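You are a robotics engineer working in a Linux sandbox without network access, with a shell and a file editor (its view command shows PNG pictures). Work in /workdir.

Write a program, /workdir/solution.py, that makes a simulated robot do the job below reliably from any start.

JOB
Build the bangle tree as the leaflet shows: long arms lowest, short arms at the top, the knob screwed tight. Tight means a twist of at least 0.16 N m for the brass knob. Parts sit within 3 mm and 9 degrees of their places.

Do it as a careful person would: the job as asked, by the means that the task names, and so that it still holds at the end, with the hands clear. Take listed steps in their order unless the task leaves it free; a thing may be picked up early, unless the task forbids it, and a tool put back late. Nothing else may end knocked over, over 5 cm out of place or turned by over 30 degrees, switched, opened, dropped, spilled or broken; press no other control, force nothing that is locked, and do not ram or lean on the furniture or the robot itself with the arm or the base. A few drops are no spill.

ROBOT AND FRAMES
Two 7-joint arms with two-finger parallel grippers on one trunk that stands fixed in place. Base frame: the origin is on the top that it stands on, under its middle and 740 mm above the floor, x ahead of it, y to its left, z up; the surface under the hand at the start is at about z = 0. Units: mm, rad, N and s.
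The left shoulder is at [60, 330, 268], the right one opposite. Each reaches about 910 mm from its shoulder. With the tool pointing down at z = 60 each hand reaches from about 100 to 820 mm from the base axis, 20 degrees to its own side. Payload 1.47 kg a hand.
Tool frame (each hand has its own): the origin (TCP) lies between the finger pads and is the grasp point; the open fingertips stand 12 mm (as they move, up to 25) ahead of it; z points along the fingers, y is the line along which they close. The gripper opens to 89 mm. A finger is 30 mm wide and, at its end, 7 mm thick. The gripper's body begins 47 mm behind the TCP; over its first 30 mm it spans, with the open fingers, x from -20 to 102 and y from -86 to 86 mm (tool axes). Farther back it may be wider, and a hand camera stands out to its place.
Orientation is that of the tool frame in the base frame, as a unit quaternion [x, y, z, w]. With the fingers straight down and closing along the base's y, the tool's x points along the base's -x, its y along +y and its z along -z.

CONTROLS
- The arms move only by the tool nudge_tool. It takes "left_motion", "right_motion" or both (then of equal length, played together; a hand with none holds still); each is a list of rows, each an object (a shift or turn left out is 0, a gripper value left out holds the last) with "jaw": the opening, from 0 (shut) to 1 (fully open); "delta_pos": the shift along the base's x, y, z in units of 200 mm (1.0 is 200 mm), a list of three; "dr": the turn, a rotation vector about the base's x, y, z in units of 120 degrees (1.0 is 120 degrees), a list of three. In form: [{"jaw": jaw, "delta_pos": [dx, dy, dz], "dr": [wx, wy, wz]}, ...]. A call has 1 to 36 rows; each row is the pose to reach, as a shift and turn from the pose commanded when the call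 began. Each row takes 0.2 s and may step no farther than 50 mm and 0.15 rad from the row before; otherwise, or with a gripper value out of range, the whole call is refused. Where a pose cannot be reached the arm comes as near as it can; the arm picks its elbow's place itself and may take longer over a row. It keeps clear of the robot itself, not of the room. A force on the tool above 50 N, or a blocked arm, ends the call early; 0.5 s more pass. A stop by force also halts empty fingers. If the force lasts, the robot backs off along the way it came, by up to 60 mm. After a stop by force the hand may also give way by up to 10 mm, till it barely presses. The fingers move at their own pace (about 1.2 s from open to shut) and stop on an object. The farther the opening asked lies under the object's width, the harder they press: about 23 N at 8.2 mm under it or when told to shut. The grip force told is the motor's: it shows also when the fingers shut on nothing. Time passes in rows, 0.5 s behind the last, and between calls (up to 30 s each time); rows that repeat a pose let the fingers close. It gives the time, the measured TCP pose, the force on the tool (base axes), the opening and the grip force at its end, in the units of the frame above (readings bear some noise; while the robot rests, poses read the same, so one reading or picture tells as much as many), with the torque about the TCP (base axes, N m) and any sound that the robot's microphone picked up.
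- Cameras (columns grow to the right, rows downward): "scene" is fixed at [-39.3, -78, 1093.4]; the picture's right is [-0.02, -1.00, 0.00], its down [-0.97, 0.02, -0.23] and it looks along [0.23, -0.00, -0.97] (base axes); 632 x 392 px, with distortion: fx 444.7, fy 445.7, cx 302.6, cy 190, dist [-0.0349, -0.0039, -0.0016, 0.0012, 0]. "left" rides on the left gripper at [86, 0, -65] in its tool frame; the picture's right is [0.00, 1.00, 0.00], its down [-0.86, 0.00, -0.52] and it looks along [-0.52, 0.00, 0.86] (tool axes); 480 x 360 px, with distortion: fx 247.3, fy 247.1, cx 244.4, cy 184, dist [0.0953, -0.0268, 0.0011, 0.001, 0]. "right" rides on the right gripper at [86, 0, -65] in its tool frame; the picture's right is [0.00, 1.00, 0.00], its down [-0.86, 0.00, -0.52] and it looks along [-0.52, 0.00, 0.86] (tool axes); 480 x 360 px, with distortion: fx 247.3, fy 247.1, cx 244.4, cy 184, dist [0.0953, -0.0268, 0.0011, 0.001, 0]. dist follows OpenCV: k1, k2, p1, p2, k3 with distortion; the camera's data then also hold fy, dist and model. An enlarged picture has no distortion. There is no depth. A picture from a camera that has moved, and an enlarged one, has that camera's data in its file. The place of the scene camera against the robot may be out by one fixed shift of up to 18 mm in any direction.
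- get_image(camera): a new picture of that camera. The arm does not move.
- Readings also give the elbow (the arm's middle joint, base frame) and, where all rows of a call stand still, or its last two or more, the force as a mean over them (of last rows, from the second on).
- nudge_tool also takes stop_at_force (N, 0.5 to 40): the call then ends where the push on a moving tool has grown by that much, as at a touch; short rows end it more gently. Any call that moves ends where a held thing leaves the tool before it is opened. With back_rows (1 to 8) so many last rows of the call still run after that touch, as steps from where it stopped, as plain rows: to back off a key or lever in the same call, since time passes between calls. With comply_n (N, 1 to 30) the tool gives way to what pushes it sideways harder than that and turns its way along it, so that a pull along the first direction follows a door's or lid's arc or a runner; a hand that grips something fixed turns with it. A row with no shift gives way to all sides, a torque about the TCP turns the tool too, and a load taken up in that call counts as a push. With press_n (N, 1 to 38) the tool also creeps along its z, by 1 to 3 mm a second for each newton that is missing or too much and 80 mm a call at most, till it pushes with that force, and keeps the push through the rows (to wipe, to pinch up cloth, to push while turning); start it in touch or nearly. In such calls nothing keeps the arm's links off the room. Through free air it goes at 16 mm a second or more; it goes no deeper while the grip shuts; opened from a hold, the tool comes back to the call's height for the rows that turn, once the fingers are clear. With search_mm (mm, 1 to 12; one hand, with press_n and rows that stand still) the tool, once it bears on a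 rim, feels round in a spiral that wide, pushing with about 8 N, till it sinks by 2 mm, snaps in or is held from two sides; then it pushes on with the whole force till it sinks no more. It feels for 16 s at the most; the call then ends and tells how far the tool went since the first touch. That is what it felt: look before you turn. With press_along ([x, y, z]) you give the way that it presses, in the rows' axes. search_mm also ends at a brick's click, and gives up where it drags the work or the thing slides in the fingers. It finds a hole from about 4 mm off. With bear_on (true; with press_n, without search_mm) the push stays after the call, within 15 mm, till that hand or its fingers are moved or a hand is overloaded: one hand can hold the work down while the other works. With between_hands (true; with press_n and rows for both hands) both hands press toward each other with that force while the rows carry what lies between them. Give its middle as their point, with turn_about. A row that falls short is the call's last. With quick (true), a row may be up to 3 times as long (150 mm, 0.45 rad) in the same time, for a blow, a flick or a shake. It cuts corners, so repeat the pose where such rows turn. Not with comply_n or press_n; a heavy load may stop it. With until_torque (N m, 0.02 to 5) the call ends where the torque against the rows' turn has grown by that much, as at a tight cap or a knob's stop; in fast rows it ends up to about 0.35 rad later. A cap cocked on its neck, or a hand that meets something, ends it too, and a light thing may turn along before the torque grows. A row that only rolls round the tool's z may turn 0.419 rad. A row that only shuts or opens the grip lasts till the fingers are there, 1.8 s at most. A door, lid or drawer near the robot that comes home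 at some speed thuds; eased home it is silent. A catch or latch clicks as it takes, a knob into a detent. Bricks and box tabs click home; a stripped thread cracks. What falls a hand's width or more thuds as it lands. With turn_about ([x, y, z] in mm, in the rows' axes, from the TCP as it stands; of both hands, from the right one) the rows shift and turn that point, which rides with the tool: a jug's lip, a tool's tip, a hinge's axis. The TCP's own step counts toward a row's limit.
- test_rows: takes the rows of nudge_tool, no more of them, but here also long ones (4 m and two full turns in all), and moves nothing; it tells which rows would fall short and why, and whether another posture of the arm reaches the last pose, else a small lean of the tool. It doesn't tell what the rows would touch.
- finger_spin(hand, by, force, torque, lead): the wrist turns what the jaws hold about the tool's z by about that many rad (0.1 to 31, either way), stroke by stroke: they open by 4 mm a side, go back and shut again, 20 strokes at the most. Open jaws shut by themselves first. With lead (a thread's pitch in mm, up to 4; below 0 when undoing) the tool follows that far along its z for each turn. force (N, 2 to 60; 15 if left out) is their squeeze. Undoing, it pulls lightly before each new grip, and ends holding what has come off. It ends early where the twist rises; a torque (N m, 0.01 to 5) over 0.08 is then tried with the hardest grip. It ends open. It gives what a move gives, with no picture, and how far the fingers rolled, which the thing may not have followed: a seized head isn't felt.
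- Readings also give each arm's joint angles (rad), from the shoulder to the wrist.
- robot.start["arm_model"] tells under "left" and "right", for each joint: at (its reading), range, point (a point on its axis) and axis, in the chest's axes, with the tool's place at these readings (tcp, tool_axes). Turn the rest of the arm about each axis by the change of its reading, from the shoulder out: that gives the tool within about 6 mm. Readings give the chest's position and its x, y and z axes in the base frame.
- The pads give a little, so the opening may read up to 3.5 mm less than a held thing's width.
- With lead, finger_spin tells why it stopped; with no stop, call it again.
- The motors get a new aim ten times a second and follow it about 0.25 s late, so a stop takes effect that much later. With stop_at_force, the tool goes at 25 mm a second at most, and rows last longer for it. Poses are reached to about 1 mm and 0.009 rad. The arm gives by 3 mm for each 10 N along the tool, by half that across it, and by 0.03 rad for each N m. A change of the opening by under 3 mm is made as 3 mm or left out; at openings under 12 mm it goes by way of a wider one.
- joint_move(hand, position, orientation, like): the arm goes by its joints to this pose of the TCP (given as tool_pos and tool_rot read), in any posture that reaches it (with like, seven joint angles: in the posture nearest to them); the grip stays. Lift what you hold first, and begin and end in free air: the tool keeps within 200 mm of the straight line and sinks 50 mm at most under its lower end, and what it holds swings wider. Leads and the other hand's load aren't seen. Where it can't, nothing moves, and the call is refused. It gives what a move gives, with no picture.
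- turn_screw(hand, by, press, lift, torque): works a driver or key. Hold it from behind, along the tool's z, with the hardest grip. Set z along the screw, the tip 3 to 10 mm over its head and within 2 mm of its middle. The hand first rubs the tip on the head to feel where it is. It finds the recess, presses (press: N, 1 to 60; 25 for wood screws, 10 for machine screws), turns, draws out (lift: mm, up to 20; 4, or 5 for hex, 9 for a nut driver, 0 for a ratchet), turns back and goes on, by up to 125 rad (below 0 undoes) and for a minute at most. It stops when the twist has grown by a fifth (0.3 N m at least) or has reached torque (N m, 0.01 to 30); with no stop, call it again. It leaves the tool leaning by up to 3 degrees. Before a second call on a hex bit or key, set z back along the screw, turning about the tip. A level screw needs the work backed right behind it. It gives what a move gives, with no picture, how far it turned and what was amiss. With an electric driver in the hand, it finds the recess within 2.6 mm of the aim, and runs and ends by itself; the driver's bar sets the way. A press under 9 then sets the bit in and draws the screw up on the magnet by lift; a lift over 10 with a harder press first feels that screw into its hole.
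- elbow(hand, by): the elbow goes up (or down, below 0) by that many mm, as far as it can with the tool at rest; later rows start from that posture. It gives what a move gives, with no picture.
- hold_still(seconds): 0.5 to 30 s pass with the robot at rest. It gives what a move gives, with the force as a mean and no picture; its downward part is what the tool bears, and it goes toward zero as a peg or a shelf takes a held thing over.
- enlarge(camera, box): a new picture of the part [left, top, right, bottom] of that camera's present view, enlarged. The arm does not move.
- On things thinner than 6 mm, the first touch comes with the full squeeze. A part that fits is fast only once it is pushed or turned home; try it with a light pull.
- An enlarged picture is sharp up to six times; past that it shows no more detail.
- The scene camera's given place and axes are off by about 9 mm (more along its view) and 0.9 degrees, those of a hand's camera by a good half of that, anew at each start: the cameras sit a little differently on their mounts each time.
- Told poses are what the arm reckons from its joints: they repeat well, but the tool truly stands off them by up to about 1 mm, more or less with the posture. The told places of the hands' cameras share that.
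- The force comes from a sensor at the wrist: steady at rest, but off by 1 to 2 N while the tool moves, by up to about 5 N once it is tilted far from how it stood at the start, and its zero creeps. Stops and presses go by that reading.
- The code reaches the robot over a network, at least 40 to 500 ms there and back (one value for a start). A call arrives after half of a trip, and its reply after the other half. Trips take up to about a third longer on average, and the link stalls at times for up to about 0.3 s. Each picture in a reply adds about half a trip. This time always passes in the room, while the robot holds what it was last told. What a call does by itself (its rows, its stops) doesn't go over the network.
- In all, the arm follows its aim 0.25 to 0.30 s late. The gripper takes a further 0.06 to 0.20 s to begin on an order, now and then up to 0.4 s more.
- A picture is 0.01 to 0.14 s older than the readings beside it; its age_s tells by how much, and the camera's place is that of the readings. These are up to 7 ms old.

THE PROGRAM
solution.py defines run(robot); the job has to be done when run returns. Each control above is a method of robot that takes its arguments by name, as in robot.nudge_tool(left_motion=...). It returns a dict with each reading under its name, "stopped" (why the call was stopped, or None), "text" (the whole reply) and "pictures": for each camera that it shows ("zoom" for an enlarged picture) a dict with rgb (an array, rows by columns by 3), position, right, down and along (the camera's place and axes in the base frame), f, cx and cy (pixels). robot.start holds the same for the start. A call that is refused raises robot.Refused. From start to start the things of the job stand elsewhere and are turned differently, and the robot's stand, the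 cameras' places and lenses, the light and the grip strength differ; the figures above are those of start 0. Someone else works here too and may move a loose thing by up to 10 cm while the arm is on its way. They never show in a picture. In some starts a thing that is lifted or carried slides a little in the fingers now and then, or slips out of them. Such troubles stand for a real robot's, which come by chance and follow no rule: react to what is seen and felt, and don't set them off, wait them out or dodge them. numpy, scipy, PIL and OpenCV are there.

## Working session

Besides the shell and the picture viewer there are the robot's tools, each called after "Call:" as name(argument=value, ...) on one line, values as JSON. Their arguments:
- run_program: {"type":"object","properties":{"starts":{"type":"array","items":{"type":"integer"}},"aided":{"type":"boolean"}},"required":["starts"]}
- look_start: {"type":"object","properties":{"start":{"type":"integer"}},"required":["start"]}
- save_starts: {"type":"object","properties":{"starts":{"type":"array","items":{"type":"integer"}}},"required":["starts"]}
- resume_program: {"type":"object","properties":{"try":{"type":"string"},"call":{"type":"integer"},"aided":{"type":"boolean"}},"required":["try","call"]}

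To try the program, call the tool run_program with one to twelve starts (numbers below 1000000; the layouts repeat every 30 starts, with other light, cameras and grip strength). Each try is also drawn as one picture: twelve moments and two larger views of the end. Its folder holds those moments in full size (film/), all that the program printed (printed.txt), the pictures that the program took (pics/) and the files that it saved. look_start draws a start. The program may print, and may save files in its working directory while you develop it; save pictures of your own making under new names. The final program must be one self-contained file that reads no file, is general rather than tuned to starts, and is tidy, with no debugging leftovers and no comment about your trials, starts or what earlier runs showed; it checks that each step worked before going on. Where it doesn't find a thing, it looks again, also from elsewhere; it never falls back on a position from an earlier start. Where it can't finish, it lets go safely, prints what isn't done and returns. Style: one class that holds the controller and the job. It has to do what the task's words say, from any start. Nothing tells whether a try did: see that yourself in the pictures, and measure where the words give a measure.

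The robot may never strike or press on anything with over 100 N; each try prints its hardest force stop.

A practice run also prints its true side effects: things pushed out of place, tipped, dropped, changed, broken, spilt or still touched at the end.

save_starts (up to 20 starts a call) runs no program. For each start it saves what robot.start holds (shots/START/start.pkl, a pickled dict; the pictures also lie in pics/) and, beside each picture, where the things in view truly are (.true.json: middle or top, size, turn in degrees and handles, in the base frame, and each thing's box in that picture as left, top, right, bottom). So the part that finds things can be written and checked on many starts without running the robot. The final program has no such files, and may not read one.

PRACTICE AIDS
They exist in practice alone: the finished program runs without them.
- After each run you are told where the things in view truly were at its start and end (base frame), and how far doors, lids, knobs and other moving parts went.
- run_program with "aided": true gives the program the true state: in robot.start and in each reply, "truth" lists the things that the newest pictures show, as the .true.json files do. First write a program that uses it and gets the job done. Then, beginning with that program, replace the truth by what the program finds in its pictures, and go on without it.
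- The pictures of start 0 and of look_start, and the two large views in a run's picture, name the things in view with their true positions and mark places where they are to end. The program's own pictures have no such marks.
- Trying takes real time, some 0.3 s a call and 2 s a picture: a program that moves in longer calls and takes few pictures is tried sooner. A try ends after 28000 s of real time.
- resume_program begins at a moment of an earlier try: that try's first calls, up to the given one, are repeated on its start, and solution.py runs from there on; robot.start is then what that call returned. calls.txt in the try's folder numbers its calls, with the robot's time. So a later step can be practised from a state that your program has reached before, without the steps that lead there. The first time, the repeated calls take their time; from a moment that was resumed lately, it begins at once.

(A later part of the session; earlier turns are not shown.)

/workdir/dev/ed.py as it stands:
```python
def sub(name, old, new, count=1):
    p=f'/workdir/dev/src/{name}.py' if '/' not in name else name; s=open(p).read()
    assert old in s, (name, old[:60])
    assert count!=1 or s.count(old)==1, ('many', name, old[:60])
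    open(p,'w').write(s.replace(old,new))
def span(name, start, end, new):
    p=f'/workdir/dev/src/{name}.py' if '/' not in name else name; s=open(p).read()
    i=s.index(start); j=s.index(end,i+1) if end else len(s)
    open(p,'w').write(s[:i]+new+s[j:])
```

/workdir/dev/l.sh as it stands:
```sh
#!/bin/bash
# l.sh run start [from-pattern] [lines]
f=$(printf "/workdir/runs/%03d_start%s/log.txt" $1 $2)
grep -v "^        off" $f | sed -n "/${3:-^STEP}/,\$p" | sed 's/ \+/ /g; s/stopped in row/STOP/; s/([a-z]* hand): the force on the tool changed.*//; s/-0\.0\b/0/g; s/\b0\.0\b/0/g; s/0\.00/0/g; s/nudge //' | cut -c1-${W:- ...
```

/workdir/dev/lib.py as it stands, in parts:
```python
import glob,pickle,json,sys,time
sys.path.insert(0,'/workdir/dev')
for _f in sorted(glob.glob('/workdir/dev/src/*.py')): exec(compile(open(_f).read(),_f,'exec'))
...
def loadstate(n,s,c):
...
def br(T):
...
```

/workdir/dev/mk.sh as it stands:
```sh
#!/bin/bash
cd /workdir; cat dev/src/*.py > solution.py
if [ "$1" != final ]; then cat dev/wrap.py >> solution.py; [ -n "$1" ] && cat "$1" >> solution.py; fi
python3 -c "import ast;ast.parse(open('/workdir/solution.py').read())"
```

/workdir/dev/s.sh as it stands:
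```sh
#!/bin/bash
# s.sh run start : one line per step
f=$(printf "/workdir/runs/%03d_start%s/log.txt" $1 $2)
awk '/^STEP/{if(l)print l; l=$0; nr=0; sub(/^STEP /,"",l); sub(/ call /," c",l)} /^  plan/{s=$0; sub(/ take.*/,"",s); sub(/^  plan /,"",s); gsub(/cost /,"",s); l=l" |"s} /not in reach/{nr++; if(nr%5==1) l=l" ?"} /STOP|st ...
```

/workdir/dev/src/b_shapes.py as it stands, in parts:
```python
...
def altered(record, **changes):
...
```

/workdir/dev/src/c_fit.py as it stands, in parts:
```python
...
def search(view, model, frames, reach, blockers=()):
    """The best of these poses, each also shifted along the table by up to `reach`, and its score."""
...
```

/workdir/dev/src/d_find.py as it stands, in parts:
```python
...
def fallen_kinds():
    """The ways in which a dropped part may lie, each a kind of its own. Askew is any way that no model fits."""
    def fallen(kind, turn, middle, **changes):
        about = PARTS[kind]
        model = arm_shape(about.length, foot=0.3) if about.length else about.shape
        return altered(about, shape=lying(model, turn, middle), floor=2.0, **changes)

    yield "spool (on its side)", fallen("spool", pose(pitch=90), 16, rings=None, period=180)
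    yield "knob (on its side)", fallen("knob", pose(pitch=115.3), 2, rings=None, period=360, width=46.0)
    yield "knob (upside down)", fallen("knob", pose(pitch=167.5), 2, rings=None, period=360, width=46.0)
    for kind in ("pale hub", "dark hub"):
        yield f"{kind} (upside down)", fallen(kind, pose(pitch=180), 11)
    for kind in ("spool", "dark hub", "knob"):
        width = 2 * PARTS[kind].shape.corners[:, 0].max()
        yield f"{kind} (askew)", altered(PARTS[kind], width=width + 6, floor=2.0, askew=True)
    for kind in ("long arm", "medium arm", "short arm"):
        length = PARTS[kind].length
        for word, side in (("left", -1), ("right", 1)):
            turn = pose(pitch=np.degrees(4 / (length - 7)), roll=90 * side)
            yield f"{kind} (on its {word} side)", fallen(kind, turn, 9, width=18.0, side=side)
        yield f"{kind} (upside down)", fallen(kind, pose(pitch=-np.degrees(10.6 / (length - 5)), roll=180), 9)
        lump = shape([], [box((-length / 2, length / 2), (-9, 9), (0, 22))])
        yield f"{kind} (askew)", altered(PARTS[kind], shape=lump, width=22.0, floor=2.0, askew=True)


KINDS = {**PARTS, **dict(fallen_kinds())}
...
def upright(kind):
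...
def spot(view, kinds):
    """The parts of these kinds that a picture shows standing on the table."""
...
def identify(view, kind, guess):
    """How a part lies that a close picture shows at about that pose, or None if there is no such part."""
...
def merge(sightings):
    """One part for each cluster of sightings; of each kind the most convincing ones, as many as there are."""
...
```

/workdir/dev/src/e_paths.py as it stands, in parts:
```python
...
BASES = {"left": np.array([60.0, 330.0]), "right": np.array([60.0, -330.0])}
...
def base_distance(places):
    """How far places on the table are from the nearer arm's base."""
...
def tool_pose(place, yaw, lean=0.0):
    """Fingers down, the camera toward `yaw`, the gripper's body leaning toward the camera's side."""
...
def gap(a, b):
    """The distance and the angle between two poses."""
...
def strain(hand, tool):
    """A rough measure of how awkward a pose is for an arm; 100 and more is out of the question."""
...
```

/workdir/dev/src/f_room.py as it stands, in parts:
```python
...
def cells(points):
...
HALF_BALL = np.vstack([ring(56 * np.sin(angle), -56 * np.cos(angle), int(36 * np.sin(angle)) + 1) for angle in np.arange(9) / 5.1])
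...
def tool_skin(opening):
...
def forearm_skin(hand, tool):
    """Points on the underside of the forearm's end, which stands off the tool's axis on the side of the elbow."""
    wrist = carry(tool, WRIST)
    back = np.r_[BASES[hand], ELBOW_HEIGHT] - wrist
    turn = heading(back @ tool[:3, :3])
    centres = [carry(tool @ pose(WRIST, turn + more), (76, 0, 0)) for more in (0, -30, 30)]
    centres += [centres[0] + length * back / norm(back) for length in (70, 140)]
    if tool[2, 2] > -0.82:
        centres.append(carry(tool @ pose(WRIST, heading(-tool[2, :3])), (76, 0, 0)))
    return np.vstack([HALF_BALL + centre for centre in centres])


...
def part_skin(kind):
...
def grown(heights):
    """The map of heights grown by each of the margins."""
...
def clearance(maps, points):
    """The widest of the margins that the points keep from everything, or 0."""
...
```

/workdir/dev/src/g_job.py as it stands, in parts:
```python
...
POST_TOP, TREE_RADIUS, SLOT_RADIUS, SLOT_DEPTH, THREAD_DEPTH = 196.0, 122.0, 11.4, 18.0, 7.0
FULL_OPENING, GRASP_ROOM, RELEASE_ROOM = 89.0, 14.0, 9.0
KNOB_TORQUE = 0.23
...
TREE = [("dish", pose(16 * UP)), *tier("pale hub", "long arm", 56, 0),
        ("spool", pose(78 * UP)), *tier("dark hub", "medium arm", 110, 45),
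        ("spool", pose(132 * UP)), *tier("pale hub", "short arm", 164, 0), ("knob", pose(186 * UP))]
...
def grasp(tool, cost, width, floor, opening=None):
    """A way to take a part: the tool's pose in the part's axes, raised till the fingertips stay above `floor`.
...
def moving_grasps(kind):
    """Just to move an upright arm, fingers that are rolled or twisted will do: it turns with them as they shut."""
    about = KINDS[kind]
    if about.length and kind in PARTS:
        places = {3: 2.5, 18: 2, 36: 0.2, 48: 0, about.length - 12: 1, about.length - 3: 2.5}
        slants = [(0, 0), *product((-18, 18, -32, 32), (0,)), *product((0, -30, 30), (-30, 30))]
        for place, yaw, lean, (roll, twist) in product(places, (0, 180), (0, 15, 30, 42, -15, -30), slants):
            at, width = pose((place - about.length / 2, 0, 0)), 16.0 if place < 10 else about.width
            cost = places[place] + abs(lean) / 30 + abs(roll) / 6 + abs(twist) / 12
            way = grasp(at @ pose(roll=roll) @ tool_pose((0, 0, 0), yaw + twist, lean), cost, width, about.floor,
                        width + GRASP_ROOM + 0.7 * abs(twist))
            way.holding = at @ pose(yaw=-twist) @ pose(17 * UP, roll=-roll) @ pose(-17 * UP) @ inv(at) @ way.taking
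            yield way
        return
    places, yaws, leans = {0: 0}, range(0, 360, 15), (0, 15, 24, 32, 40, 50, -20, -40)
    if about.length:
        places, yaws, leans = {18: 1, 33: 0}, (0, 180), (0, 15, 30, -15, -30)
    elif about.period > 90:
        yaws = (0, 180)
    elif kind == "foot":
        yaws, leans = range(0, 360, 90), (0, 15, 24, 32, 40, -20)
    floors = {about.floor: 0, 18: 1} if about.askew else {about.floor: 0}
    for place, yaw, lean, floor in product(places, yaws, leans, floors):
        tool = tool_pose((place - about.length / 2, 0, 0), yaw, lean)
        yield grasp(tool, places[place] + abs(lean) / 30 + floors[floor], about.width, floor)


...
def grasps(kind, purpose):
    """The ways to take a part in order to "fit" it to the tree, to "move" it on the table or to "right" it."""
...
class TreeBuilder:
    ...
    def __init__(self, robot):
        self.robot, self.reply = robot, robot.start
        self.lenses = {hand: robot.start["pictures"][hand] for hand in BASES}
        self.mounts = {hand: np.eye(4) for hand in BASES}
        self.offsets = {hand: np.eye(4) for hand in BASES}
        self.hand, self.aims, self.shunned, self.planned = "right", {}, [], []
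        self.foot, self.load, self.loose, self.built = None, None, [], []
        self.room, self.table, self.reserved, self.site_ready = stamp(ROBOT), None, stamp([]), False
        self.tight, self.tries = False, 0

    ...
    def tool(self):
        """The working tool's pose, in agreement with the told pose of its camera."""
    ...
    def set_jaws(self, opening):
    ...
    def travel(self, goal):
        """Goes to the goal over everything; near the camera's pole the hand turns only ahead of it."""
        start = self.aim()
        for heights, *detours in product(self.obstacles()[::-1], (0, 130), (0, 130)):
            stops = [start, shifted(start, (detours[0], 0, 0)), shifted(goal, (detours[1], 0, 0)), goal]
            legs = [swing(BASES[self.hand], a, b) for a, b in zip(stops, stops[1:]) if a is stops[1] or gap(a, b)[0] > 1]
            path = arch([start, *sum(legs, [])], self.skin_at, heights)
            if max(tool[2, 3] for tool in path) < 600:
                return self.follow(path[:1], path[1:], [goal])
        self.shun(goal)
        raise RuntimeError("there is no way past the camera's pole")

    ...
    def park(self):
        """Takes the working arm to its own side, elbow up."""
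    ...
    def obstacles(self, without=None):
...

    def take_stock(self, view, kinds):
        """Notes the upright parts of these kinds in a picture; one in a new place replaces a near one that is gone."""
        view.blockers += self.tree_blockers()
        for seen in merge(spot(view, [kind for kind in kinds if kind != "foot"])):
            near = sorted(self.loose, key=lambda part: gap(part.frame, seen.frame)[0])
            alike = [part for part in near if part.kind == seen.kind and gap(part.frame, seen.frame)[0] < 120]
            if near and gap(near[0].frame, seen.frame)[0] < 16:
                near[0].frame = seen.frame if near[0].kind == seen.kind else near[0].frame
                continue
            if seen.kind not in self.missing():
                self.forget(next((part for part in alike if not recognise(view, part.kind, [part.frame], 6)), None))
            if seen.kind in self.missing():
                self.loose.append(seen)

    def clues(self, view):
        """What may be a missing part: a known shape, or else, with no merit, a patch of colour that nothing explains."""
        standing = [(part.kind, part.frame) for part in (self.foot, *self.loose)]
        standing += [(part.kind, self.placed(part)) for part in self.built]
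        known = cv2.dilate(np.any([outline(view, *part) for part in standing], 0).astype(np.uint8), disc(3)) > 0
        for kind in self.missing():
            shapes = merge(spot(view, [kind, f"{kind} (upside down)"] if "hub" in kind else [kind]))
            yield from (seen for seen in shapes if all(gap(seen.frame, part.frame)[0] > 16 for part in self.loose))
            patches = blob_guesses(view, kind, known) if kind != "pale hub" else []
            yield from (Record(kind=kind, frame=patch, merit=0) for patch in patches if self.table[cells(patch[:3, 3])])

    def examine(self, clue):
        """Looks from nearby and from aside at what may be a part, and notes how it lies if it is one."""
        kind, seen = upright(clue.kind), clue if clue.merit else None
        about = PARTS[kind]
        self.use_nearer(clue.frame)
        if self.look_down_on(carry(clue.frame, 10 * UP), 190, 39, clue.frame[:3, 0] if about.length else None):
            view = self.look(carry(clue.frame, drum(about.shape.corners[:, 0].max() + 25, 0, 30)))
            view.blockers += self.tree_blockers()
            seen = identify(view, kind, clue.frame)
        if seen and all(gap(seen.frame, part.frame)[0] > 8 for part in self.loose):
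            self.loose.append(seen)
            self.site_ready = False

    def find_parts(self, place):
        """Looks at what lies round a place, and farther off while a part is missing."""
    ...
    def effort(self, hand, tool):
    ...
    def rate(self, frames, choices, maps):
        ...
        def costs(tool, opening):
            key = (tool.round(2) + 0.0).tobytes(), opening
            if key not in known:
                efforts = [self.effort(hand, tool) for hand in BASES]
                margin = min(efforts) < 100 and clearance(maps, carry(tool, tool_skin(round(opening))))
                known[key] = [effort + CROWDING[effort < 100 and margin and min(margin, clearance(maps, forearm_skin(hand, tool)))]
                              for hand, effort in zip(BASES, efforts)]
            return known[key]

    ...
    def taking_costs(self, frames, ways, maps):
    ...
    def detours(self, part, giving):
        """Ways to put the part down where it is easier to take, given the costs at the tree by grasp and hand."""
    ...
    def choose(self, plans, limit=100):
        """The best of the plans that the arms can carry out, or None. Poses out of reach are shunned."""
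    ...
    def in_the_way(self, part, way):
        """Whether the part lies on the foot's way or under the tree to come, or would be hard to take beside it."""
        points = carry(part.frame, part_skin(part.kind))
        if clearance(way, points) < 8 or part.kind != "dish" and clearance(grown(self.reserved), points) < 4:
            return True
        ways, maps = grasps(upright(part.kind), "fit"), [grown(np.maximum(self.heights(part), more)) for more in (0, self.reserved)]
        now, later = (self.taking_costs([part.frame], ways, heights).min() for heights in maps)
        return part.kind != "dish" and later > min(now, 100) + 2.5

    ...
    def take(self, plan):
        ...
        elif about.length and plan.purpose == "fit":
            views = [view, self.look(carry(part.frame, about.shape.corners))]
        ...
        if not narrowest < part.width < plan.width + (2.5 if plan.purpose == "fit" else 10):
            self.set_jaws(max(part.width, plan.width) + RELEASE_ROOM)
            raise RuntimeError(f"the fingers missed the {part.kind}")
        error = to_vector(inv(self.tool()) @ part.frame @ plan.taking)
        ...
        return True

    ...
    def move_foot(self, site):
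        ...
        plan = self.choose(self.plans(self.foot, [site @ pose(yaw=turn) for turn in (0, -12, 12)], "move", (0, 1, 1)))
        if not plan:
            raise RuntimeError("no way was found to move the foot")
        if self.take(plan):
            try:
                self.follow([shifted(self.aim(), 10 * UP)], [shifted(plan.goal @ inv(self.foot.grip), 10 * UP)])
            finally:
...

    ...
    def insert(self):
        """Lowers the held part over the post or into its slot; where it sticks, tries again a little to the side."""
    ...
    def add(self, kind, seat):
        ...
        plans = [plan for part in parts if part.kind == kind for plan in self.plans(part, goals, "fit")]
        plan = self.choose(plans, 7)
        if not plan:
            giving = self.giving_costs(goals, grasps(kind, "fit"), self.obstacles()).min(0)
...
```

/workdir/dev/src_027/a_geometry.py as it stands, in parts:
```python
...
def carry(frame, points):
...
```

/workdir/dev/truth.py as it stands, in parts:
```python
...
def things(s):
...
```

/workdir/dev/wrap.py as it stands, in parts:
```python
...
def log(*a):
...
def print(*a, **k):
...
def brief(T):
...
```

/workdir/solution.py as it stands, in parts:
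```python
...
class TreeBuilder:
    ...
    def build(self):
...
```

View /workdir/pics/a.png

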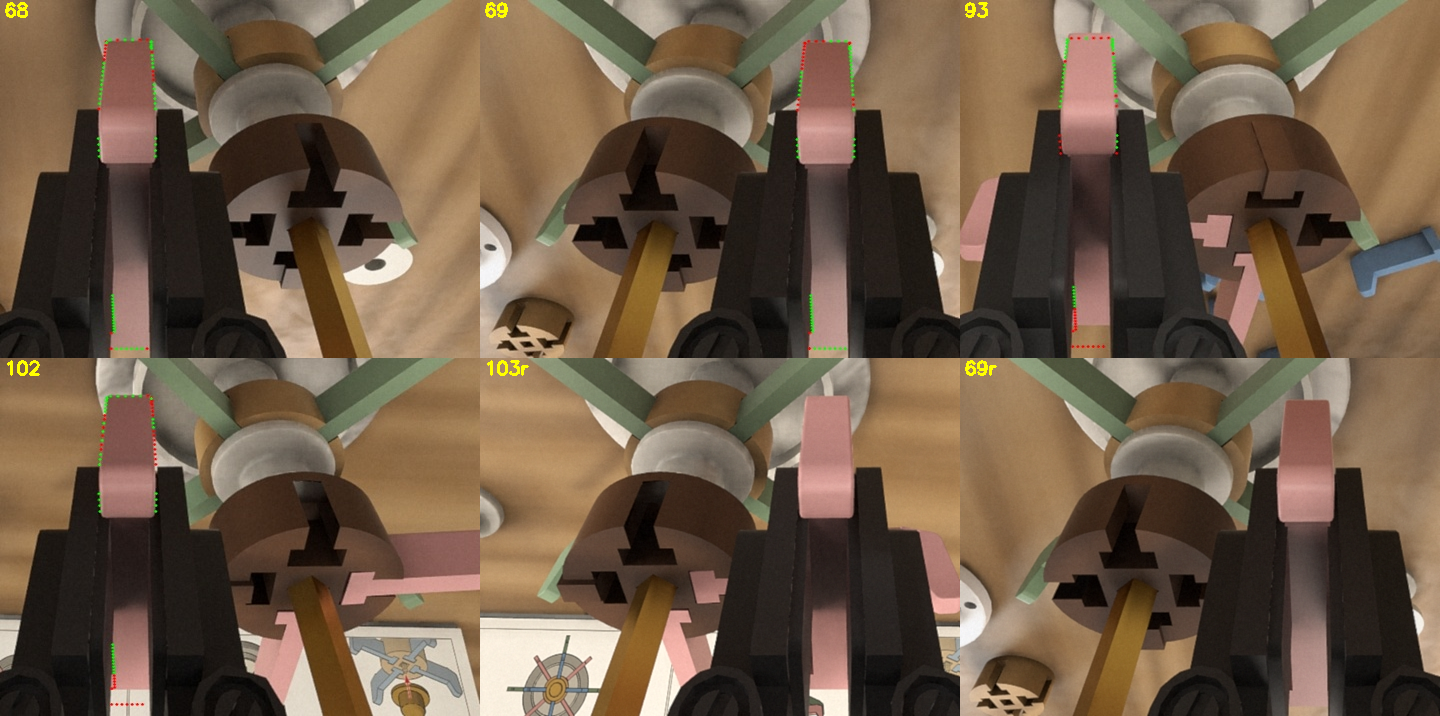

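```bash
cd /workdir; cp -r dev/src dev/src_031; python3 - <<'E'
import sys; sys.path.insert(0,'/workdir/dev')
from ed import *
sub('g_job','''            yield way
        return
    places, yaws, leans = {0: 0}, range(0, 360, 15), (0, 15, 24''','''            yield way
        for side, lean in product((-1, 1), (21, 25)):
            wing = (3.6 - about.length / 2, side * (4.7 + 15.5 * np.cos(np.radians(lean))), 0)
            yield grasp(tool_pose(wing, 90 * side, lean), lean / 2, 7.2, 1.5, 15)
        return
    places, yaws, leans = {0: 0}, range(0, 360, 15), (0, 15, 24''')
sub('g_job','''    """Just to move an upright arm, fingers that are rolled or twisted will do: it turns with them as they shut."""''',
'''    """Just to move an upright arm, fingers that are rolled or twisted will do: it turns with them as they shut.

    Where they can't get to both its sides, it is pinched by one wing of its head.
    """''')
sub('g_job','''                efforts = [self.effort(hand, tool) for hand in BASES]
                margin = min(efforts) < 100 and clearance(maps, carry(tool, tool_skin(round(opening))))
''','''                efforts, points = [self.effort(hand, tool) for hand in BASES], carry(tool, tool_skin(round(opening)))
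                margin = min(efforts) < 100 and base_distance(points[:, :2]).min() > BASE_ROOM and clearance(maps, points)
''')
sub('g_job','''FULL_OPENING, GRASP_ROOM, RELEASE_ROOM = 89.0, 14.0, 9.0''','''FULL_OPENING, GRASP_ROOM, RELEASE_ROOM, BASE_ROOM = 89.0, 14.0, 9.0, 72.0''')
sub('g_job','''            if max(tool[2, 3] for tool in path) < 600:''','''            if max(tool[2, 3] for tool in path) < 600 and path[0][2, 3] < start[2, 3] + 280:''')
# phantoms
sub('g_job','''    def take_stock(self, view, kinds):''','''    def sightings(self, view, kinds):
        """The parts of these kinds that a picture shows, apart from look-alikes among the other things."""
        return merge([seen for seen in spot(view, kinds) if self.room[cells(seen.frame[:3, 3])] == 0])

    def take_stock(self, view, kinds):''')
sub('g_job','''        for seen in merge(spot(view, [kind for kind in kinds if kind != "foot"])):''','''        for seen in self.sightings(view, [kind for kind in kinds if kind != "foot"]):''')
sub('g_job','''            shapes = merge(spot(view, [kind, f"{kind} (upside down)"] if "hub" in kind else [kind]))''','''            shapes = self.sightings(view, [kind, f"{kind} (upside down)"] if "hub" in kind else [kind])''')
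sub('g_job','''            seen = identify(view, kind, clue.frame)
        if seen and all(gap(seen.frame, part.frame)[0] > 8 for part in self.loose):
''','''            seen = identify(view, kind, clue.frame)
            if not seen and clue.kind == "pale hub":
                seen = altered(clue, kind="pale hub (askew)")
        known = [part.frame for part in self.loose] + (self.misses if seen and KINDS[seen.kind].askew else [])
        if seen and all(gap(seen.frame, frame)[0] > 8 for frame in known):
''')
sub('g_job','''self.hand, self.aims, self.shunned, self.planned = "right", {}, [], []''','''self.hand, self.aims, self.shunned, self.planned, self.misses = "right", {}, [], [], []''')
sub('g_job','''            self.set_jaws(max(part.width, plan.width) + RELEASE_ROOM)
''','''            self.misses += [part.frame] * (part.width < 5)
            self.set_jaws(max(part.width, plan.width) + RELEASE_ROOM)
''')
sub('d_find','''    for kind in ("spool", "dark hub", "knob"):''','''    for kind in ("spool", "pale hub", "dark hub", "knob"):''')
sub('g_job','''        """Whether the part lies on the foot's way or under the tree to come, or would be hard to take beside it."""
        points = carry(part.frame, part_skin(part.kind))
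        if clearance(way, points) < 8 or part.kind != "dish" and clearance(grown(self.reserved), points) < 4:
            return True
''','''        """Whether the part may lean on another, lies on the foot's way or under the tree to come, or too near that."""
        points = carry(part.frame, part_skin(part.kind))
        if KINDS[part.kind].askew or clearance(way, points) < 8:
            return True
        if part.kind != "dish" and clearance(grown(self.reserved), points) < 4:
            return True
''')
sub('g_job','''        plan = self.choose(plans, 7)
''','''        shunned, plan = len(self.shunned), self.choose(plans, 7)
''')
sub('g_job','''        if not plan:
            self.shunned = []
            self.park()
            raise RuntimeError(f"no way was found to bring''','''        if not plan:
            if len(self.shunned) == shunned:
                self.shunned, self.loose = [], [part for part in self.loose if upright(part.kind) != kind]
            self.park()
            raise RuntimeError(f"no way was found to bring''')
E
cd dev; cat > t42.py <<'E'
from lib import *
b=loadstate(31,9,945); b.misses=[]; b.shunned=[]
part=[p for p in b.loose if p.kind=='medium arm'][0]
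ways=grasps('medium arm','move'); c=b.taking_costs([part.frame],ways,b.obstacles(part))[0]
for i in np.argsort(c.min(1))[:12]:
    T=part.frame@ways[i].taking; print(c[i],br(T),ways[i].opening,'r %.1f'%base_distance(carry(T,tool_skin(round(ways[i].opening)))[:,:2]).min())
for w in ways[-4:]:
    T=part.frame@w.taking; print(br(T),'r %.1f'%base_distance(carry(T,tool_skin(15))[:,:2]).min(), strain('right',T))
t=time.time(); P=b.detours(part,np.array([5,0])); print(len(P),time.time()-t)
for p in sorted(P,key=lambda p:p.cost)[:4]: print(p.cost,p.hand,br(part.frame@p.taking),br(p.goal@p.holding))
E
python3 t42.py
```

```text
[212.84 106.28] [84.2 -254.5 31.4|1.9 42.0 180.0] 22.0 r 46.0
[212.9  106.68] [72.2 -254.9 31.4|1.9 42.0 180.0] 22.0 r 36.4
[213.92 107.07] [117.1 -253.4 31.2|1.9 42.0 180.0] 30.0 r 61.8
[214.04 107.23] [102.2 -253.9 31.4|1.9 42.0 180.0] 22.0 r 58.1
[213.05 107.27] [39.8 -256.0 31.4|-178.1 42.0 -180.0] 22.0 r 38.7
[215.05 107.57] [81.8 -246.5 31.4|31.9 42.0 180.0] 43.0 r 47.7
[213.33 107.66] [51.8 -255.6 31.4|-178.1 42.0 -180.0] 22.0 r 28.6
[215.11 107.74] [69.8 -246.9 31.4|31.9 42.0 180.0] 43.0 r 45.1
[213.51 108.04] [113.0 -253.6 31.6|1.9 30.0 180.0] 30.0 r 60.8
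[213.53 108.14] [15.9 -256.8 31.4|-178.1 42.0 -180.0] 22.0 r 56.7
[215.03 108.24] [41.7 -247.8 31.4|151.9 42.0 180.0] 43.0 r 45.4
[215.09 108.27] [84.0 -249.0 35.5|-13.6 39.5 156.4] 22.0 r 56.4
[99.5 -226.2 29.6|91.9 21.0 180.0] r 79.7 3.927850072924339
[99.4 -225.0 30.0|91.9 25.0 180.0] r 84.3 3.350121302596693
[101.3 -281.8 29.6|-88.1 21.0 180.0] r 1.2 214.32643900776623
[101.4 -282.9 30.0|-88.1 25.0 180.0] r 1.9 213.40375040889342
0 8.509500503540039
```

```bash
cd /workdir; python3 - <<'E'
import sys; sys.path.insert(0,'/workdir/dev')
from ed import *
sub('f_room','''    return np.vstack([HALF_BALL + centre for centre in centres])
''','''    points = np.vstack([HALF_BALL + centre for centre in centres])
    return points[norm(points[:, :2] - BASES[hand], axis=1) > 72]
''')
E
cd dev; python3 t42.py | cut -c1-150 | head -22; cat job_drop.py | head -40; grep -n "" /workdir/runs/031_start9/calls.txt | sed -n '944,947p' | cut -c1-150
```

```text
[221.49  14.43] [99.5 -226.2 29.6|91.9 21.0 180.0] 15 r 79.7
[223.41  15.85] [99.4 -225.0 30.0|91.9 25.0 180.0] 15 r 84.3
[212.84 106.28] [84.2 -254.5 31.4|1.9 42.0 180.0] 22.0 r 46.0
[212.9  106.68] [72.2 -254.9 31.4|1.9 42.0 180.0] 22.0 r 36.4
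[213.92 107.07] [117.1 -253.4 31.2|1.9 42.0 180.0] 30.0 r 61.8
[214.04 107.23] [102.2 -253.9 31.4|1.9 42.0 180.0] 22.0 r 58.1
[213.05 107.27] [39.8 -256.0 31.4|-178.1 42.0 -180.0] 22.0 r 38.7
[215.05 107.57] [81.8 -246.5 31.4|31.9 42.0 180.0] 43.0 r 47.7
[213.33 107.66] [51.8 -255.6 31.4|-178.1 42.0 -180.0] 22.0 r 28.6
[215.11 107.74] [69.8 -246.9 31.4|31.9 42.0 180.0] 43.0 r 45.1
[213.51 108.04] [113.0 -253.6 31.6|1.9 30.0 180.0] 30.0 r 60.8
[213.53 108.14] [15.9 -256.8 31.4|-178.1 42.0 -180.0] 22.0 r 56.7
[99.5 -226.2 29.6|91.9 21.0 180.0] r 79.7 3.927850072924339
[99.4 -225.0 30.0|91.9 25.0 180.0] r 84.3 3.350121302596693
[101.3 -281.8 29.6|-88.1 21.0 180.0] r 1.2 214.32643900776623
[101.4 -282.9 30.0|-88.1 25.0 180.0] r 1.9 213.40375040889342
195 11.863152027130127
17.539270109309918 right [99.5 -226.2 29.6|91.9 21.0 180.0] [322.5 -469.1 29.6|-88.1 21.0 180.0]
17.569722436633338 right [99.5 -226.2 29.6|91.9 21.0 180.0] [407.1 -445.9 29.6|46.9 21.0 180.0]
17.58239775728106 right [99.5 -226.2 29.6|91.9 21.0 180.0] [389.1 -477.5 29.6|1.9 21.0 180.0]
17.59228991618501 right [99.5 -226.2 29.6|91.9 21.0 180.0] [354.1 -487.1 29.6|-43.1 21.0 180.0]
def truth(d, name, place):
    T = d.truths
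    near = sorted([t for t in T if np.hypot(*(np.array(t.get("middle", t.get("top", [0, 0, 0]))[:2]) - place[:2])) < 150 and name.split()[-1] in t["name"]], key=lambda t: np.hypot(*(np.array(t.get("middle", t.get("top"))[:2]) - place[:2])))
    return [{k: v for k, v in t.items() if k not in ("box", "handles")} for t in near[:1]]
def JOB(d):
    rng = np.random.default_rng(int(abs(d.robot.start["left_tool_pos"][0]) * 10))
    d.truths = []
    enlarge = d.robot.r.enlarge
    def attempt(f):
        try: return f()
        except RuntimeError as e:
            print("Setback:", e)
            try: d.recover()
            except RuntimeError as e: print("Setback:", e)
    attempt(d.advance)
    def fallen(): return [p for p in d.loose if p.kind not in PARTS]
    def drop(name, lean0, lean1, roll, height):
        log("STEP drop", name, lean0, lean1, roll, height)
        parts = sorted([p for p in d.loose if p.kind == name], key=lambda p: abs(base_distance(p.frame[:2, 3]) - 420) + 200 * rng.random())
        for part in parts[:2]:
            spots = [s for s in d.spots(part) if 330 < base_distance(s[:2, 3]) < 520]
            def lean(T): return -np.degrees(np.arcsin(T[2, 0]))
            plans = [p for p in d.plans(part, spots, "move" if lean0 < -30 else "fit") if abs(lean(p.taking) - lean0) < 11]
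            if lean0 < -30:
                ways = [w for w in grasps(name, "move") if abs(lean(w.taking) - lean0) < 11]; grasps_ = grasps(name, "move"); saved = grasps_[:]; grasps_[:] = ways
                plans = d.plans(part, spots, "move"); grasps_[:] = saved
            def over(p):
                g = p.goal @ p.holding
                return pose(p.goal[:3, 3] + (height + 30) * UP, tool_yaw(g), roll=roll) @ tool_pose((0, 0, 0), 0, lean1)
            for p in plans: p.cost += d.effort(p.hand, over(p))
            plan = d.choose([p for p in plans if p.cost < 60])
            if plan: break
        if not plan: return print("no plan", name)
        if not d.take(plan):
            return drop(name, lean0, lean1, roll, height)
        d.rise(60); d.travel(over(plan)); d.set_jaws(d.opening() + 25); d.load = None
        d.call("hold_still", seconds=2); place = d.tool()[:3, 3]
        before = {id(p) for p in d.loose}; keep = list(d.loose)
        d.empty_hand(); d.find_parts(place)
        new = [p for p in d.loose if id(p) not in before]
944:944 1134.1 s hold_still
945:945 1134.2 s enlarge
946:946 1144.5 s test_rows
947:947 1144.6 s test_rows
```

```bash
cd /workdir; cat > dev/job_res.py <<'E'
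RESUME = ("031_start9", 945)
def JOB(d):
    d.misses = []; d.shunned = []
    d.build()
E
dev/mk.sh dev/job_res.py; tail -5 solution.py
```

```text
    d.build()
RESUME = ("031_start9", 945)
def JOB(d):
    d.misses = []; d.shunned = []
    d.build()
```

Call:
resume_program(try="031_start9", call=945)

```text
start 9: the program ran to its end; ended at 1790 s after 462 calls; force stops 0; side effects: none; picture: runs/032_start9/film.png
truly, at the start (base frame, mm): marble foot middle [217.0, -345.0, 98.0], turned 15.0 degrees; pin dish middle [383.0, -537.0, 20.0], turned -132.0 degrees; pale hub middle [428.0, -343.0, 11.0], turned 177.0 degrees; long arm middle [397.0, -163.0, 14.0], turned -23.0 degrees; long arm middle [343.0, -263.0, 14.0], turned -87.0 degrees; long arm middle [357.0, -94.0, 14.0], turned 4.0 degrees; long arm middle [430.0, -45.0, 14.0], turned -2.0 degrees; spool middle [233.0, -498.0, 16.0], turned -78.0 degrees; dark hub middle [154.0, -510.0, 11.0], turned 105.0 degrees; medium arm middle [453.0, 18.0, 14.0], turned 15.0 degrees; medium arm middle [377.0, 41.0, 14.0], turned 75.0 degrees; medium arm middle [61.0, -256.0, 14.0], turned -178.0 degrees; medium arm middle [99.0, -214.0, 14.0], turned 3.0 degrees; short arm middle [169.0, -127.0, 14.0], turned 35.0 degrees; short arm middle [146.0, -56.0, 14.0], turned -15.0 degrees; short arm middle [174.0, 5.0, 14.0], turned -172.0 degrees
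truly, at the end (base frame, mm): marble foot middle [345.0, -164.0, 98.0], turned -19.0 degrees; pin dish middle [345.0, -164.0, 36.0], turned -56.0 degrees; pale hub middle [345.0, -164.0, 175.0], turned 162.0 degrees; long arm middle [326.0, -224.0, 73.0], turned -108.0 degrees; long arm middle [286.0, -144.0, 73.0], turned 162.0 degrees; long arm middle [365.0, -104.0, 73.0], turned 72.0 degrees; long arm middle [406.0, -183.0, 73.0], turned -18.0 degrees; spool middle [346.0, -164.0, 94.0], turned -68.0 degrees; dark hub middle [346.0, -164.0, 121.0], turned -154.0 degrees; medium arm middle [394.0, -141.0, 127.0], turned 26.0 degrees; medium arm middle [322.0, -116.0, 127.0], turned 116.0 degrees; medium arm middle [297.0, -187.0, 127.0], turned -154.0 degrees; medium arm middle [369.0, -212.0, 127.0], turned -64.0 degrees; spool middle [346.0, -164.0, 148.0], turned 20.0 degrees; pale hub middle [345.0, -164.0, 67.0], turned 72.0 degrees; short arm middle [387.0, -178.0, 181.0], turned -18.0 degrees
Setback: the short arm has shifted in the fingers
The tree is built and its knob is tight.
```

```bash
cd /workdir; W=200 dev/s.sh 32 9; W=170 dev/l.sh 32 9 "^STEP" 22
```

```text
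11 medium arm t 1134.1 c945 |medium arm right move 19.1 s s
11 medium arm t 1166.3 c965 |medium arm right fit 1.5
12 spool t 1211.9 c1015 |spool right fit 6.0 s
13 pale hub t 1258.9 c1056 |pale hub right fit 0.8 s
14 short arm t 1301.7 c1097 |short arm right fit 1.4
15 short arm t 1350.0 c1146 |short arm right fit 1.7
16 short arm t 1398.4 c1195 |short arm right fit 1.6 !!the short arm has shifted in the fingers s
16 short arm t 1466.7 c1256 |short arm right fit 3.0
17 short arm t 1518.0 c1305 |short arm left fit 5.0
18 knob t 1576.4 c1357 |knob right fit 4.0 s !!The tree is built and its knob is tight.
STEP 11 medium arm t 1134.1 call 945
 plan medium arm right move cost 19.1 take [99.5 -226.2 29.6|91.9 21.0 180.0] give [407.1 -445.9 29.6|46.9 21.0 180.0]
 t1142.4 r 1 [392.4 -147.3 242.4|20.1 7.8 179.7] F [-0.6 -0.7 -0.1] M 0.11 o 14.0 j3 0.6 j7 0 e 562 
 t1146.6 r 14 [98.1 -225.9 84.3|92.1 21.2 -180.0] F [-1.2 -0.5 -0.2] M 0.02 o 14.0 j3 0.5 j7 -0.5 e 476 
 fit [118] ['medium arm'] share 0.78 n 221 (-0.03 -1.17 1.02|-0.07 0.05 0.29) [62.5 -255.6 0.5|-177.8 0.1 -0.1]
 fit [118] ['medium arm'] share 0.77 n 219 (0.05 1.28 -0.95|-0.07 0.05 0.30) [62.5 -255.5 0.6|-177.8 0.1 -0.1]
 fit [118] ['medium arm'] share 0.77 n 219 (0.68 0.29 0.03|-0.07 0.05 0.29) [62.5 -255.6 0.5|-177.8 0.1 -0.1]
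 t1149.8 r 3 [99.1 -226.0 65.1|91.9 21.0 179.8] F [-1.1 -0.1 -0.3] M -0.03 o 14.0 j3 0.5 j7 -0.4 e 499 
 t1153.0 r 8 [99.3 -226.3 30.0|91.9 21.0 179.8] F [-1.5 -0.3 0.4] M -0.01 o 14.0 j3 -0.7 j7 0.2 e 522 STOP 8 
 t1154.0 r 1 [99.0 -226.3 30.8|91.9 20.9 179.8] F [-1.3 -0.2 -0.4] M -0.03 o 14.0 j3 -0.7 j7 0.2 e 521 
 t1155.4 r 1 [99.0 -226.3 30.7|91.9 20.9 179.8] F [-1.3 -0.2 -0.3] M -0.03 o 7.2 j3 -0.7 j7 0.2 e 521 
 t1160.6 r 22 [406.9 -446.4 49.9|47.2 20.9 -179.8] F [-0.9 -0.4 -0.3] M 0.10 o 7.2 j3 -1.9 j7 -0.3 e 517 
 t1163.7 r 11 [407.8 -446.4 31.1|47.2 20.9 -179.8] F [-1. -0.4 0.1] M 0.08 o 7.2 j3 -1.9 j7 -0.3 e 507 STOP 11 
 t1164.9 r 1 [407.8 -446.4 31.0|47.2 20.9 -179.8] F [-0.9 -0.3 -0.4] M 0.09 o 17.3 j3 -1.9 j7 -0.3 e 507 
 t1166.3 r 3 [407.2 -446.5 60.7|47.2 20.9 -179.8] F [-0.7 -0.4 -0.5] M 0.05 o 17.3 j3 -1.8 j7 -0.3 e 521 
STEP 11 medium arm t 1166.3 call 965
 plan medium arm right fit cost 1.5 take [356.2 -436.5 27.2|-42.9 0 180.0] give [293.7 -192.6 141.2|28.6 0 180.0]
 t1167.6 r 1 [407.3 -446.5 60.6|47.2 20.9 -179.8] F [-0.8 -0.3 -0.3] M 0.08 o 22.0 j3 -1.8 j7 -0.3 e 521 
 t1171.8 r 17 [354.1 -436.5 82.3|-42.8 0.2 -179.9] F [-0.6 -0.7 -0.2] M 0 o 22.0 j3 -1.1 j7 0.9 e 541 
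 fit [119] ['medium arm'] share 0.96 n 172 (-0.91 -0.06 2.77|-0 -0.02 -0.10) [360.3 -439.2 2.3|137.0 0 0]
 fit [119] ['medium arm'] share 0.95 n 171 (-0.30 -0.08 1.11|-0 -0.02 -0.10) [360.4 -439.3 2.6|137.0 0 0]
 fit [119] ['medium arm'] share 0.94 n 170 (-0.44 0.87 1.90|-0 -0.02 -0.09) [360.4 -439.2 2.4|137.0 0 0]
```

View /workdir/runs/032_start9/film.png

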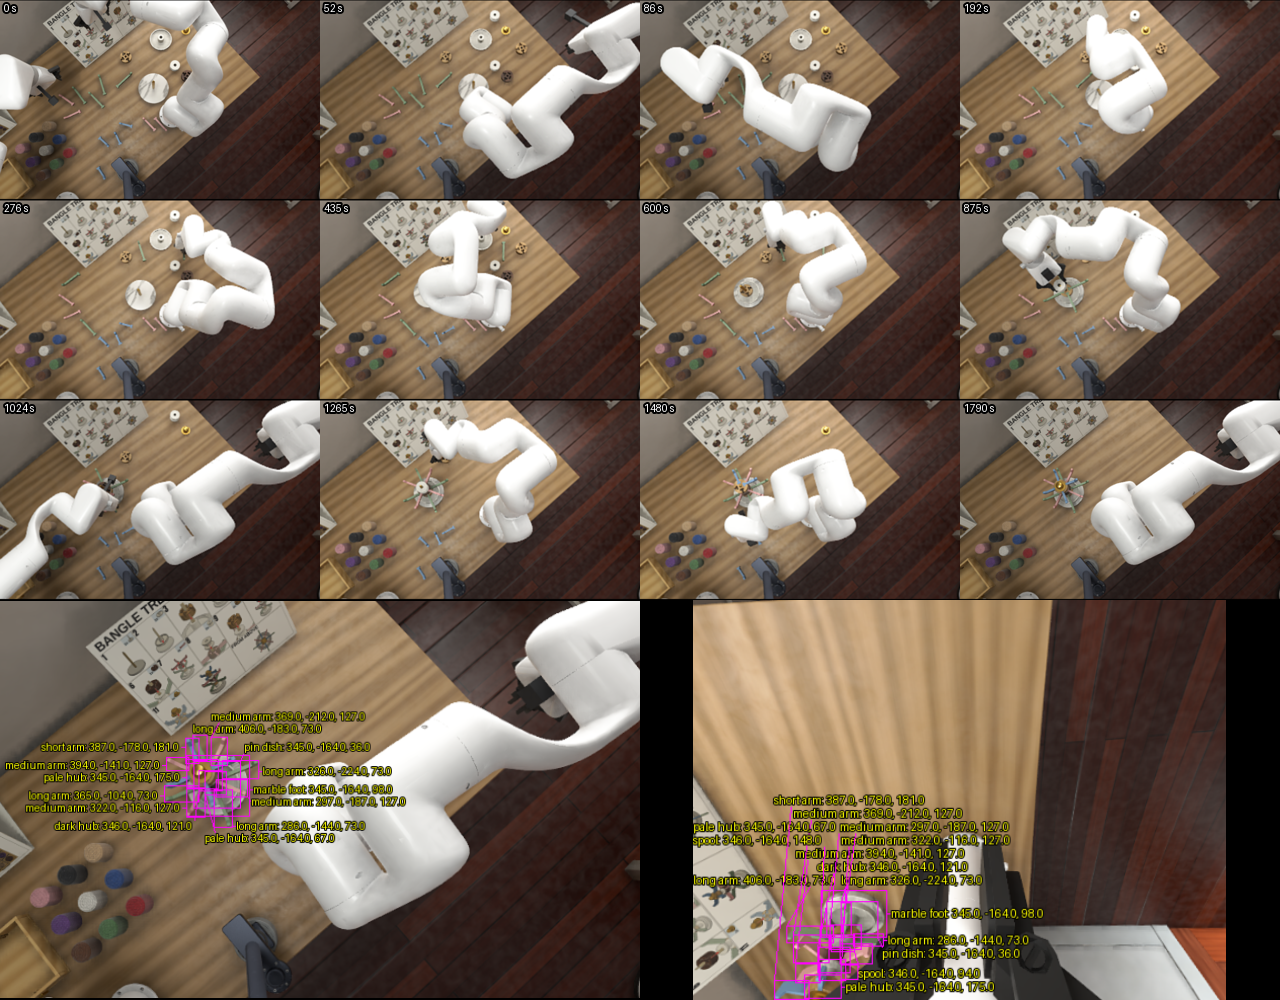

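```bash
cd /workdir; cat > dev/job_res.py <<'E'
RESUME = ("031_start20", 251)
def JOB(d):
    d.misses = []
    del TREE[3:]
    d.build()
    print([(p.kind, brief(p.frame)) for p in d.loose if "hub" in p.kind])
E
dev/mk.sh dev/job_res.py
```

```text
(no output)
```

Call:
resume_program(try="031_start20", call=251)

```text
start 20: the program ran to its end; ended at 600 s after 175 calls; force stops 0; side effects: none; picture: runs/033_start20/film.png
truly, at the start (base frame, mm): marble foot middle [278.0, -358.0, 98.0], turned -109.0 degrees; pin dish middle [423.0, -599.0, 20.0], turned 78.0 degrees; pale hub middle [310.0, -738.0, 11.0], turned -85.0 degrees; long arm middle [371.0, -223.0, 14.0], turned 1.0 degrees; long arm middle [428.0, -172.0, 14.0], turned 6.0 degrees; long arm middle [474.0, -99.0, 14.0], turned 4.0 degrees; long arm middle [342.0, -94.0, 14.0], turned 80.0 degrees; spool middle [269.0, -513.0, 16.0], turned 70.0 degrees; dark hub middle [172.0, -572.0, 11.0], turned -71.0 degrees; medium arm middle [383.0, -16.0, 14.0], turned -3.0 degrees; medium arm middle [348.0, 81.0, 14.0], turned 7.0 degrees; medium arm middle [230.0, -206.0, 14.0], turned 33.0 degrees; medium arm middle [191.0, -146.0, 14.0], turned -2.0 degrees; spool middle [456.0, -384.0, 16.0], turned 52.0 degrees; pale hub middle [65.0, -608.0, 11.0], turned -159.0 degrees; short arm middle [267.0, -66.0, 14.0], turned -41.0 degrees
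truly, at the end (base frame, mm): marble foot middle [353.0, -463.0, 98.0], turned -70.0 degrees; pin dish middle [352.0, -463.0, 36.0], turned 36.0 degrees; pale hub middle [310.0, -738.0, 11.0], turned -85.0 degrees; long arm middle [371.0, -223.0, 14.0], turned 1.0 degrees; long arm middle [428.0, -172.0, 14.0], turned 6.0 degrees; long arm middle [412.0, -441.0, 72.0], turned 21.0 degrees; long arm middle [342.0, -94.0, 14.0], turned 80.0 degrees; spool middle [181.0, -680.0, 16.0], turned 68.0 degrees; dark hub middle [172.0, -572.0, 11.0], turned -71.0 degrees; medium arm middle [383.0, -16.0, 14.0], turned -3.0 degrees; medium arm middle [348.0, 81.0, 14.0], turned 7.0 degrees; medium arm middle [230.0, -206.0, 14.0], turned 33.0 degrees; medium arm middle [191.0, -146.0, 14.0], turned -2.0 degrees; spool middle [381.0, -280.0, 16.0], turned 143.0 degrees; pale hub middle [353.0, -463.0, 67.0], turned -69.0 degrees; short arm middle [267.0, -66.0, 14.0], turned -41.0 degrees
Setback: the right hand didn't get there: stopped in row 9 (right hand): the held thing left the tool; the commanded pose is now the measured one
Not done: the knob isn't tight.
[('pale hub', '[309.1 -738.1 0.0|5.2 0.0 0.0]'), ('dark hub', '[170.7 -572.6 0.0|18.3 0.0 0.0]')]
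```

```bash
cd /workdir; W=200 dev/s.sh 33 20; W=150 dev/l.sh 33 20 "^PRINT" 90 | grep -E "identify|plan|STEP|PRINT|STOP| 1 \[" | head -30
```

```text
1 pale hub t 370.5 c251 |pale hub right fit 1.6 s s !!the right hand didn't get there: stopped in row 9 (right hand): the held thing left the tool; the commanded pose is now the measured one
1 - t 432.0 c303 |pale hub (askew) right move 3.6 s
1 pale hub t 484.8 c329 |pale hub right fit 1.4 s
2 long arm t 539.5 c370 |long arm right fit 1.6 !!Not done: the knob isn't tight. !![('pale hub', '[309.1 -738.1 0.0|5.2 0.0 0.0]'), ('dark hub', '[170.7 -572.6 0.0|18.3 0.0 0.0]')]
PRINT Setback: the right hand didn't get there: STOP 9 (right hand): the held thing left the tool; the commanded pose is now the measured one
 t391.5 r 1 [203.0 -601.2 269.9|-84.4 39.9 -179.6] F [ 0. -0.2 0.1] M -0.03 o 14.0 j3 0 j7 0.2 e 561 
 identify 45 pale hub [137.1 -606.7 0|38.1 0 0] -> None
STEP 1 - t 432.0 call 303
 plan pale hub (askew) right move cost 3.6 take [137.1 -606.7 21.0|-126.9 0 -180.0] give [380.0 -620.0 21.0|-36.9 0 180.0]
 t451.7 r 1 [149.8 -628.1 104.8|-59.9 8.0 179.9] F [0.2 0.4 0.1] M 0.02 o 76.7 j3 -0.1 j7 -0.1 e 565 
 t461.3 r 1 [137.7 -607.1 22.4|-126.6 -0.1 -180.0] F [ 1.1 -0.2 2.7] M 0 o 57.7 j3 0 j7 0.9 e 565 
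 t469.4 r 11 [379.6 -620.6 22.8|-36.8 -0.2 -180.0] F [0.1 0.7 1.1] M -0.02 o 57.7 j3 0.2 j7 0 e 536 STOP 11 
 t470.7 r 1 [379.6 -620.6 22.7|-36.8 -0.2 -180.0] F [0.3 0.4 0.6] M -0.02 o 72.3 j3 0.2 j7 0 e 536 
 identify 47 pale hub [372.8 -621.0 0|41.7 0 0] -> ('pale hub', '[372.1 -620.0 0|41.5 0 0]', '0.28')
STEP 1 pale hub t 484.8 call 329
 plan pale hub right fit cost 1.4 take [384.6 -624.2 28.2|-18.5 40.0 180.0] give [361.9 -472.0 84.2|-39.3 40.0 180.0]
 t493.0 r 1 [377.1 -645.0 104.7|-79.8 8.0 -179.7] F [0.1 0.3 0.1] M 0.03 o 72.3 j3 0.3 j7 0.6 e 547 
 t504.8 r 1 [384.1 -625.2 28.4|-18.5 39.8 179.9] F [-1.1 0.1 0.3] M 0.08 o 57.7 j3 0.3 j7 -0.1 e 448 
 t518.0 r 1 [361.8 -471.8 228.3|-39.5 39.9 179.7] F [-1. 0. -0.4] M 0.08 o 57.7 j3 0.4 j7 0.2 e 551 
 t532.2 r 17 [361.7 -471.3 84.1|-39.5 39.9 179.7] F [-0.9 -0.2 0.7] M 0.06 o 57.7 j3 0.4 j7 0.2 e 524 STOP 16 
 t533.5 r 1 [361.7 -471.2 84.1|-39.5 39.9 179.7] F [-0.7 -0.2 0.3] M 0.06 o 67.6 j3 0.4 j7 0.2 e 524 
STEP 2 long arm t 539.5 call 370
 plan long arm right fit cost 1.6 take [476.5 -100.8 29.9|3.3 12.0 180.0] give [412.0 -440.7 89.9|21.3 12.0 180.0]
 t542.6 r 1 [390.4 -496.8 213.9|-39.8 8.1 -179.7] F [-0.1 0.3 0.3] M 0.03 o 22.4 j3 0.4 j7 0.1 e 564 
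 t555.8 r 1 [475.0 -99.1 30.2|4.1 12.0 -179.9] F [-0.3 0.1 -0.4] M 0.03 o 8.1 j3 0.7 j7 0.7 e 488 
 t583.9 r 1 [412.2 -440.1 89.1|21.1 12.3 179.6] F [-0.4 0.5 0.5] M 0.05 o 16.9 j3 0.6 j7 -0.5 e 560 
 t594.8 r 1 [377.3 -507.5 269.5|-59.7 8.1 179.9] F [-0.2 0.5 0. ] M 0.08 o 14.0 j3 0.5 j7 0.3 e 561 
```

```bash
cd /workdir; python3 - <<'E'
import glob,re,numpy as np
for f in sorted(glob.glob('runs/0[23]*/log.txt')):
    n=int(f[5:8])
    if n<24 or n in (26,30,32,33): continue
    L=open(f).read().split('\n'); plan=None; step=None
    for i,l in enumerate(L):
        if l.startswith('STEP'): step=l.split(' t ')[0]
        if l.startswith('  plan'): plan=l
        if 'left the tool' in l and not l.startswith('PRINT'):
            p=np.array(re.search(r'\[(\S+) (\S+) (\S+)\|',l).groups(),float)
            a,b=[np.array(x,float) for x in re.findall(r'\[(\S+) (\S+) (\S+)\|',plan)]
            ident=[re.sub(r"\[.*?\]",'',x.split('->')[1])[:40] for x in L[i:i+150] if 'identify' in x][:1]
            print(f[5:16],step,'|',plan.split(' cost')[0][7:],'| from take %.0f to give %.0f z %.0f'%(np.hypot(*(p-a)[:2]),np.hypot(*(p-b)[:2]),p[2]),ident, '|', [x for x in L if x.startswith('PRINT')][-1][6:30])
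E
```

```text
024_start13 STEP 1 pale hub | pale hub right tree | from take 214 to give 170 z 164 [] | Not done; not on the tre
024_start13 STEP 7 dark hub | dark hub right tree | from take 112 to give 164 z 130 [] | Not done; not on the tre
024_start3/ STEP 9 medium arm | medium arm right tree | from take 91 to give 513 z 241 [] | Not done; not on the tre
024_start3/ STEP 10 medium arm | medium arm right tree | from take 122 to give 479 z 102 [] | Not done; not on the tre
024_start9/ STEP 5 long arm | long arm right tree | from take 31 to give 135 z 80 [] | Not done; not on the tre
027_start16 STEP 9 medium arm | medium arm right fit | from take 111 to give 208 z 111 [] | The tree is built and it
027_start18 STEP 6 spool | spool right fit | from take 102 to give 243 z 62 [] | The tree is built and it
027_start28 STEP 3 long arm | long arm right fit | from take 87 to give 146 z 127 [] | Not done; not on the tre
027_start28 STEP 18 knob | knob left fit | from take 86 to give 89 z 239 [] | Not done; not on the tre
029_start10 STEP 1 pale hub | pale hub right fit | from take 2 to give 370 z 143 [" ('pale hub', '', '0.27')"] | Not done; not on the tre
029_start10 STEP 5 long arm | long arm right move | from take 67 to give 12 z 45 [" ('long arm', '', '0.84')"] | Not done; not on the tre
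029_start19 STEP 18 knob | knob right fit | from take 35 to give 183 z 109 [" ('knob', '', '0.80')"] | The tree is built and it
031_start10 STEP 14 short arm | short arm right fit | from take 112 to give 196 z 109 [" ('short arm', '', '0.87')"] | The tree is built and it
031_start20 STEP 0 - | foot right move | from take 338 to give 289 z 61 [" ('dish', '', '0.93')"] | Not done; not on the tre
031_start20 STEP 0 - | foot right move | from take 78 to give 47 z 189 [" ('dish', '', '0.93')"] | Not done; not on the tre
031_start20 STEP 1 pale hub | pale hub right fit | from take 141 to give 194 z 126 [' None'] | Not done; not on the tre
031_start25 STEP 15 short arm | short arm right fit | from take 97 to give 180 z 106 [" ('short arm', '', '0.89')"] | The tree is built and it
031_start27 STEP 9 medium arm | medium arm right fit | from take 108 to give 207 z 113 [" ('medium arm', '', '0.35')"] | The tree is built and it
031_start28 STEP 5 long arm | long arm left fit | from take 124 to give 272 z 107 [" ('long arm', '', '0.71')"] | The tree is built and it
031_start9/ STEP 0 dish | dish right fit | from take 3 to give 385 z 113 [" ('dish', '', '0.89')"] | Not done; not on the tre
```

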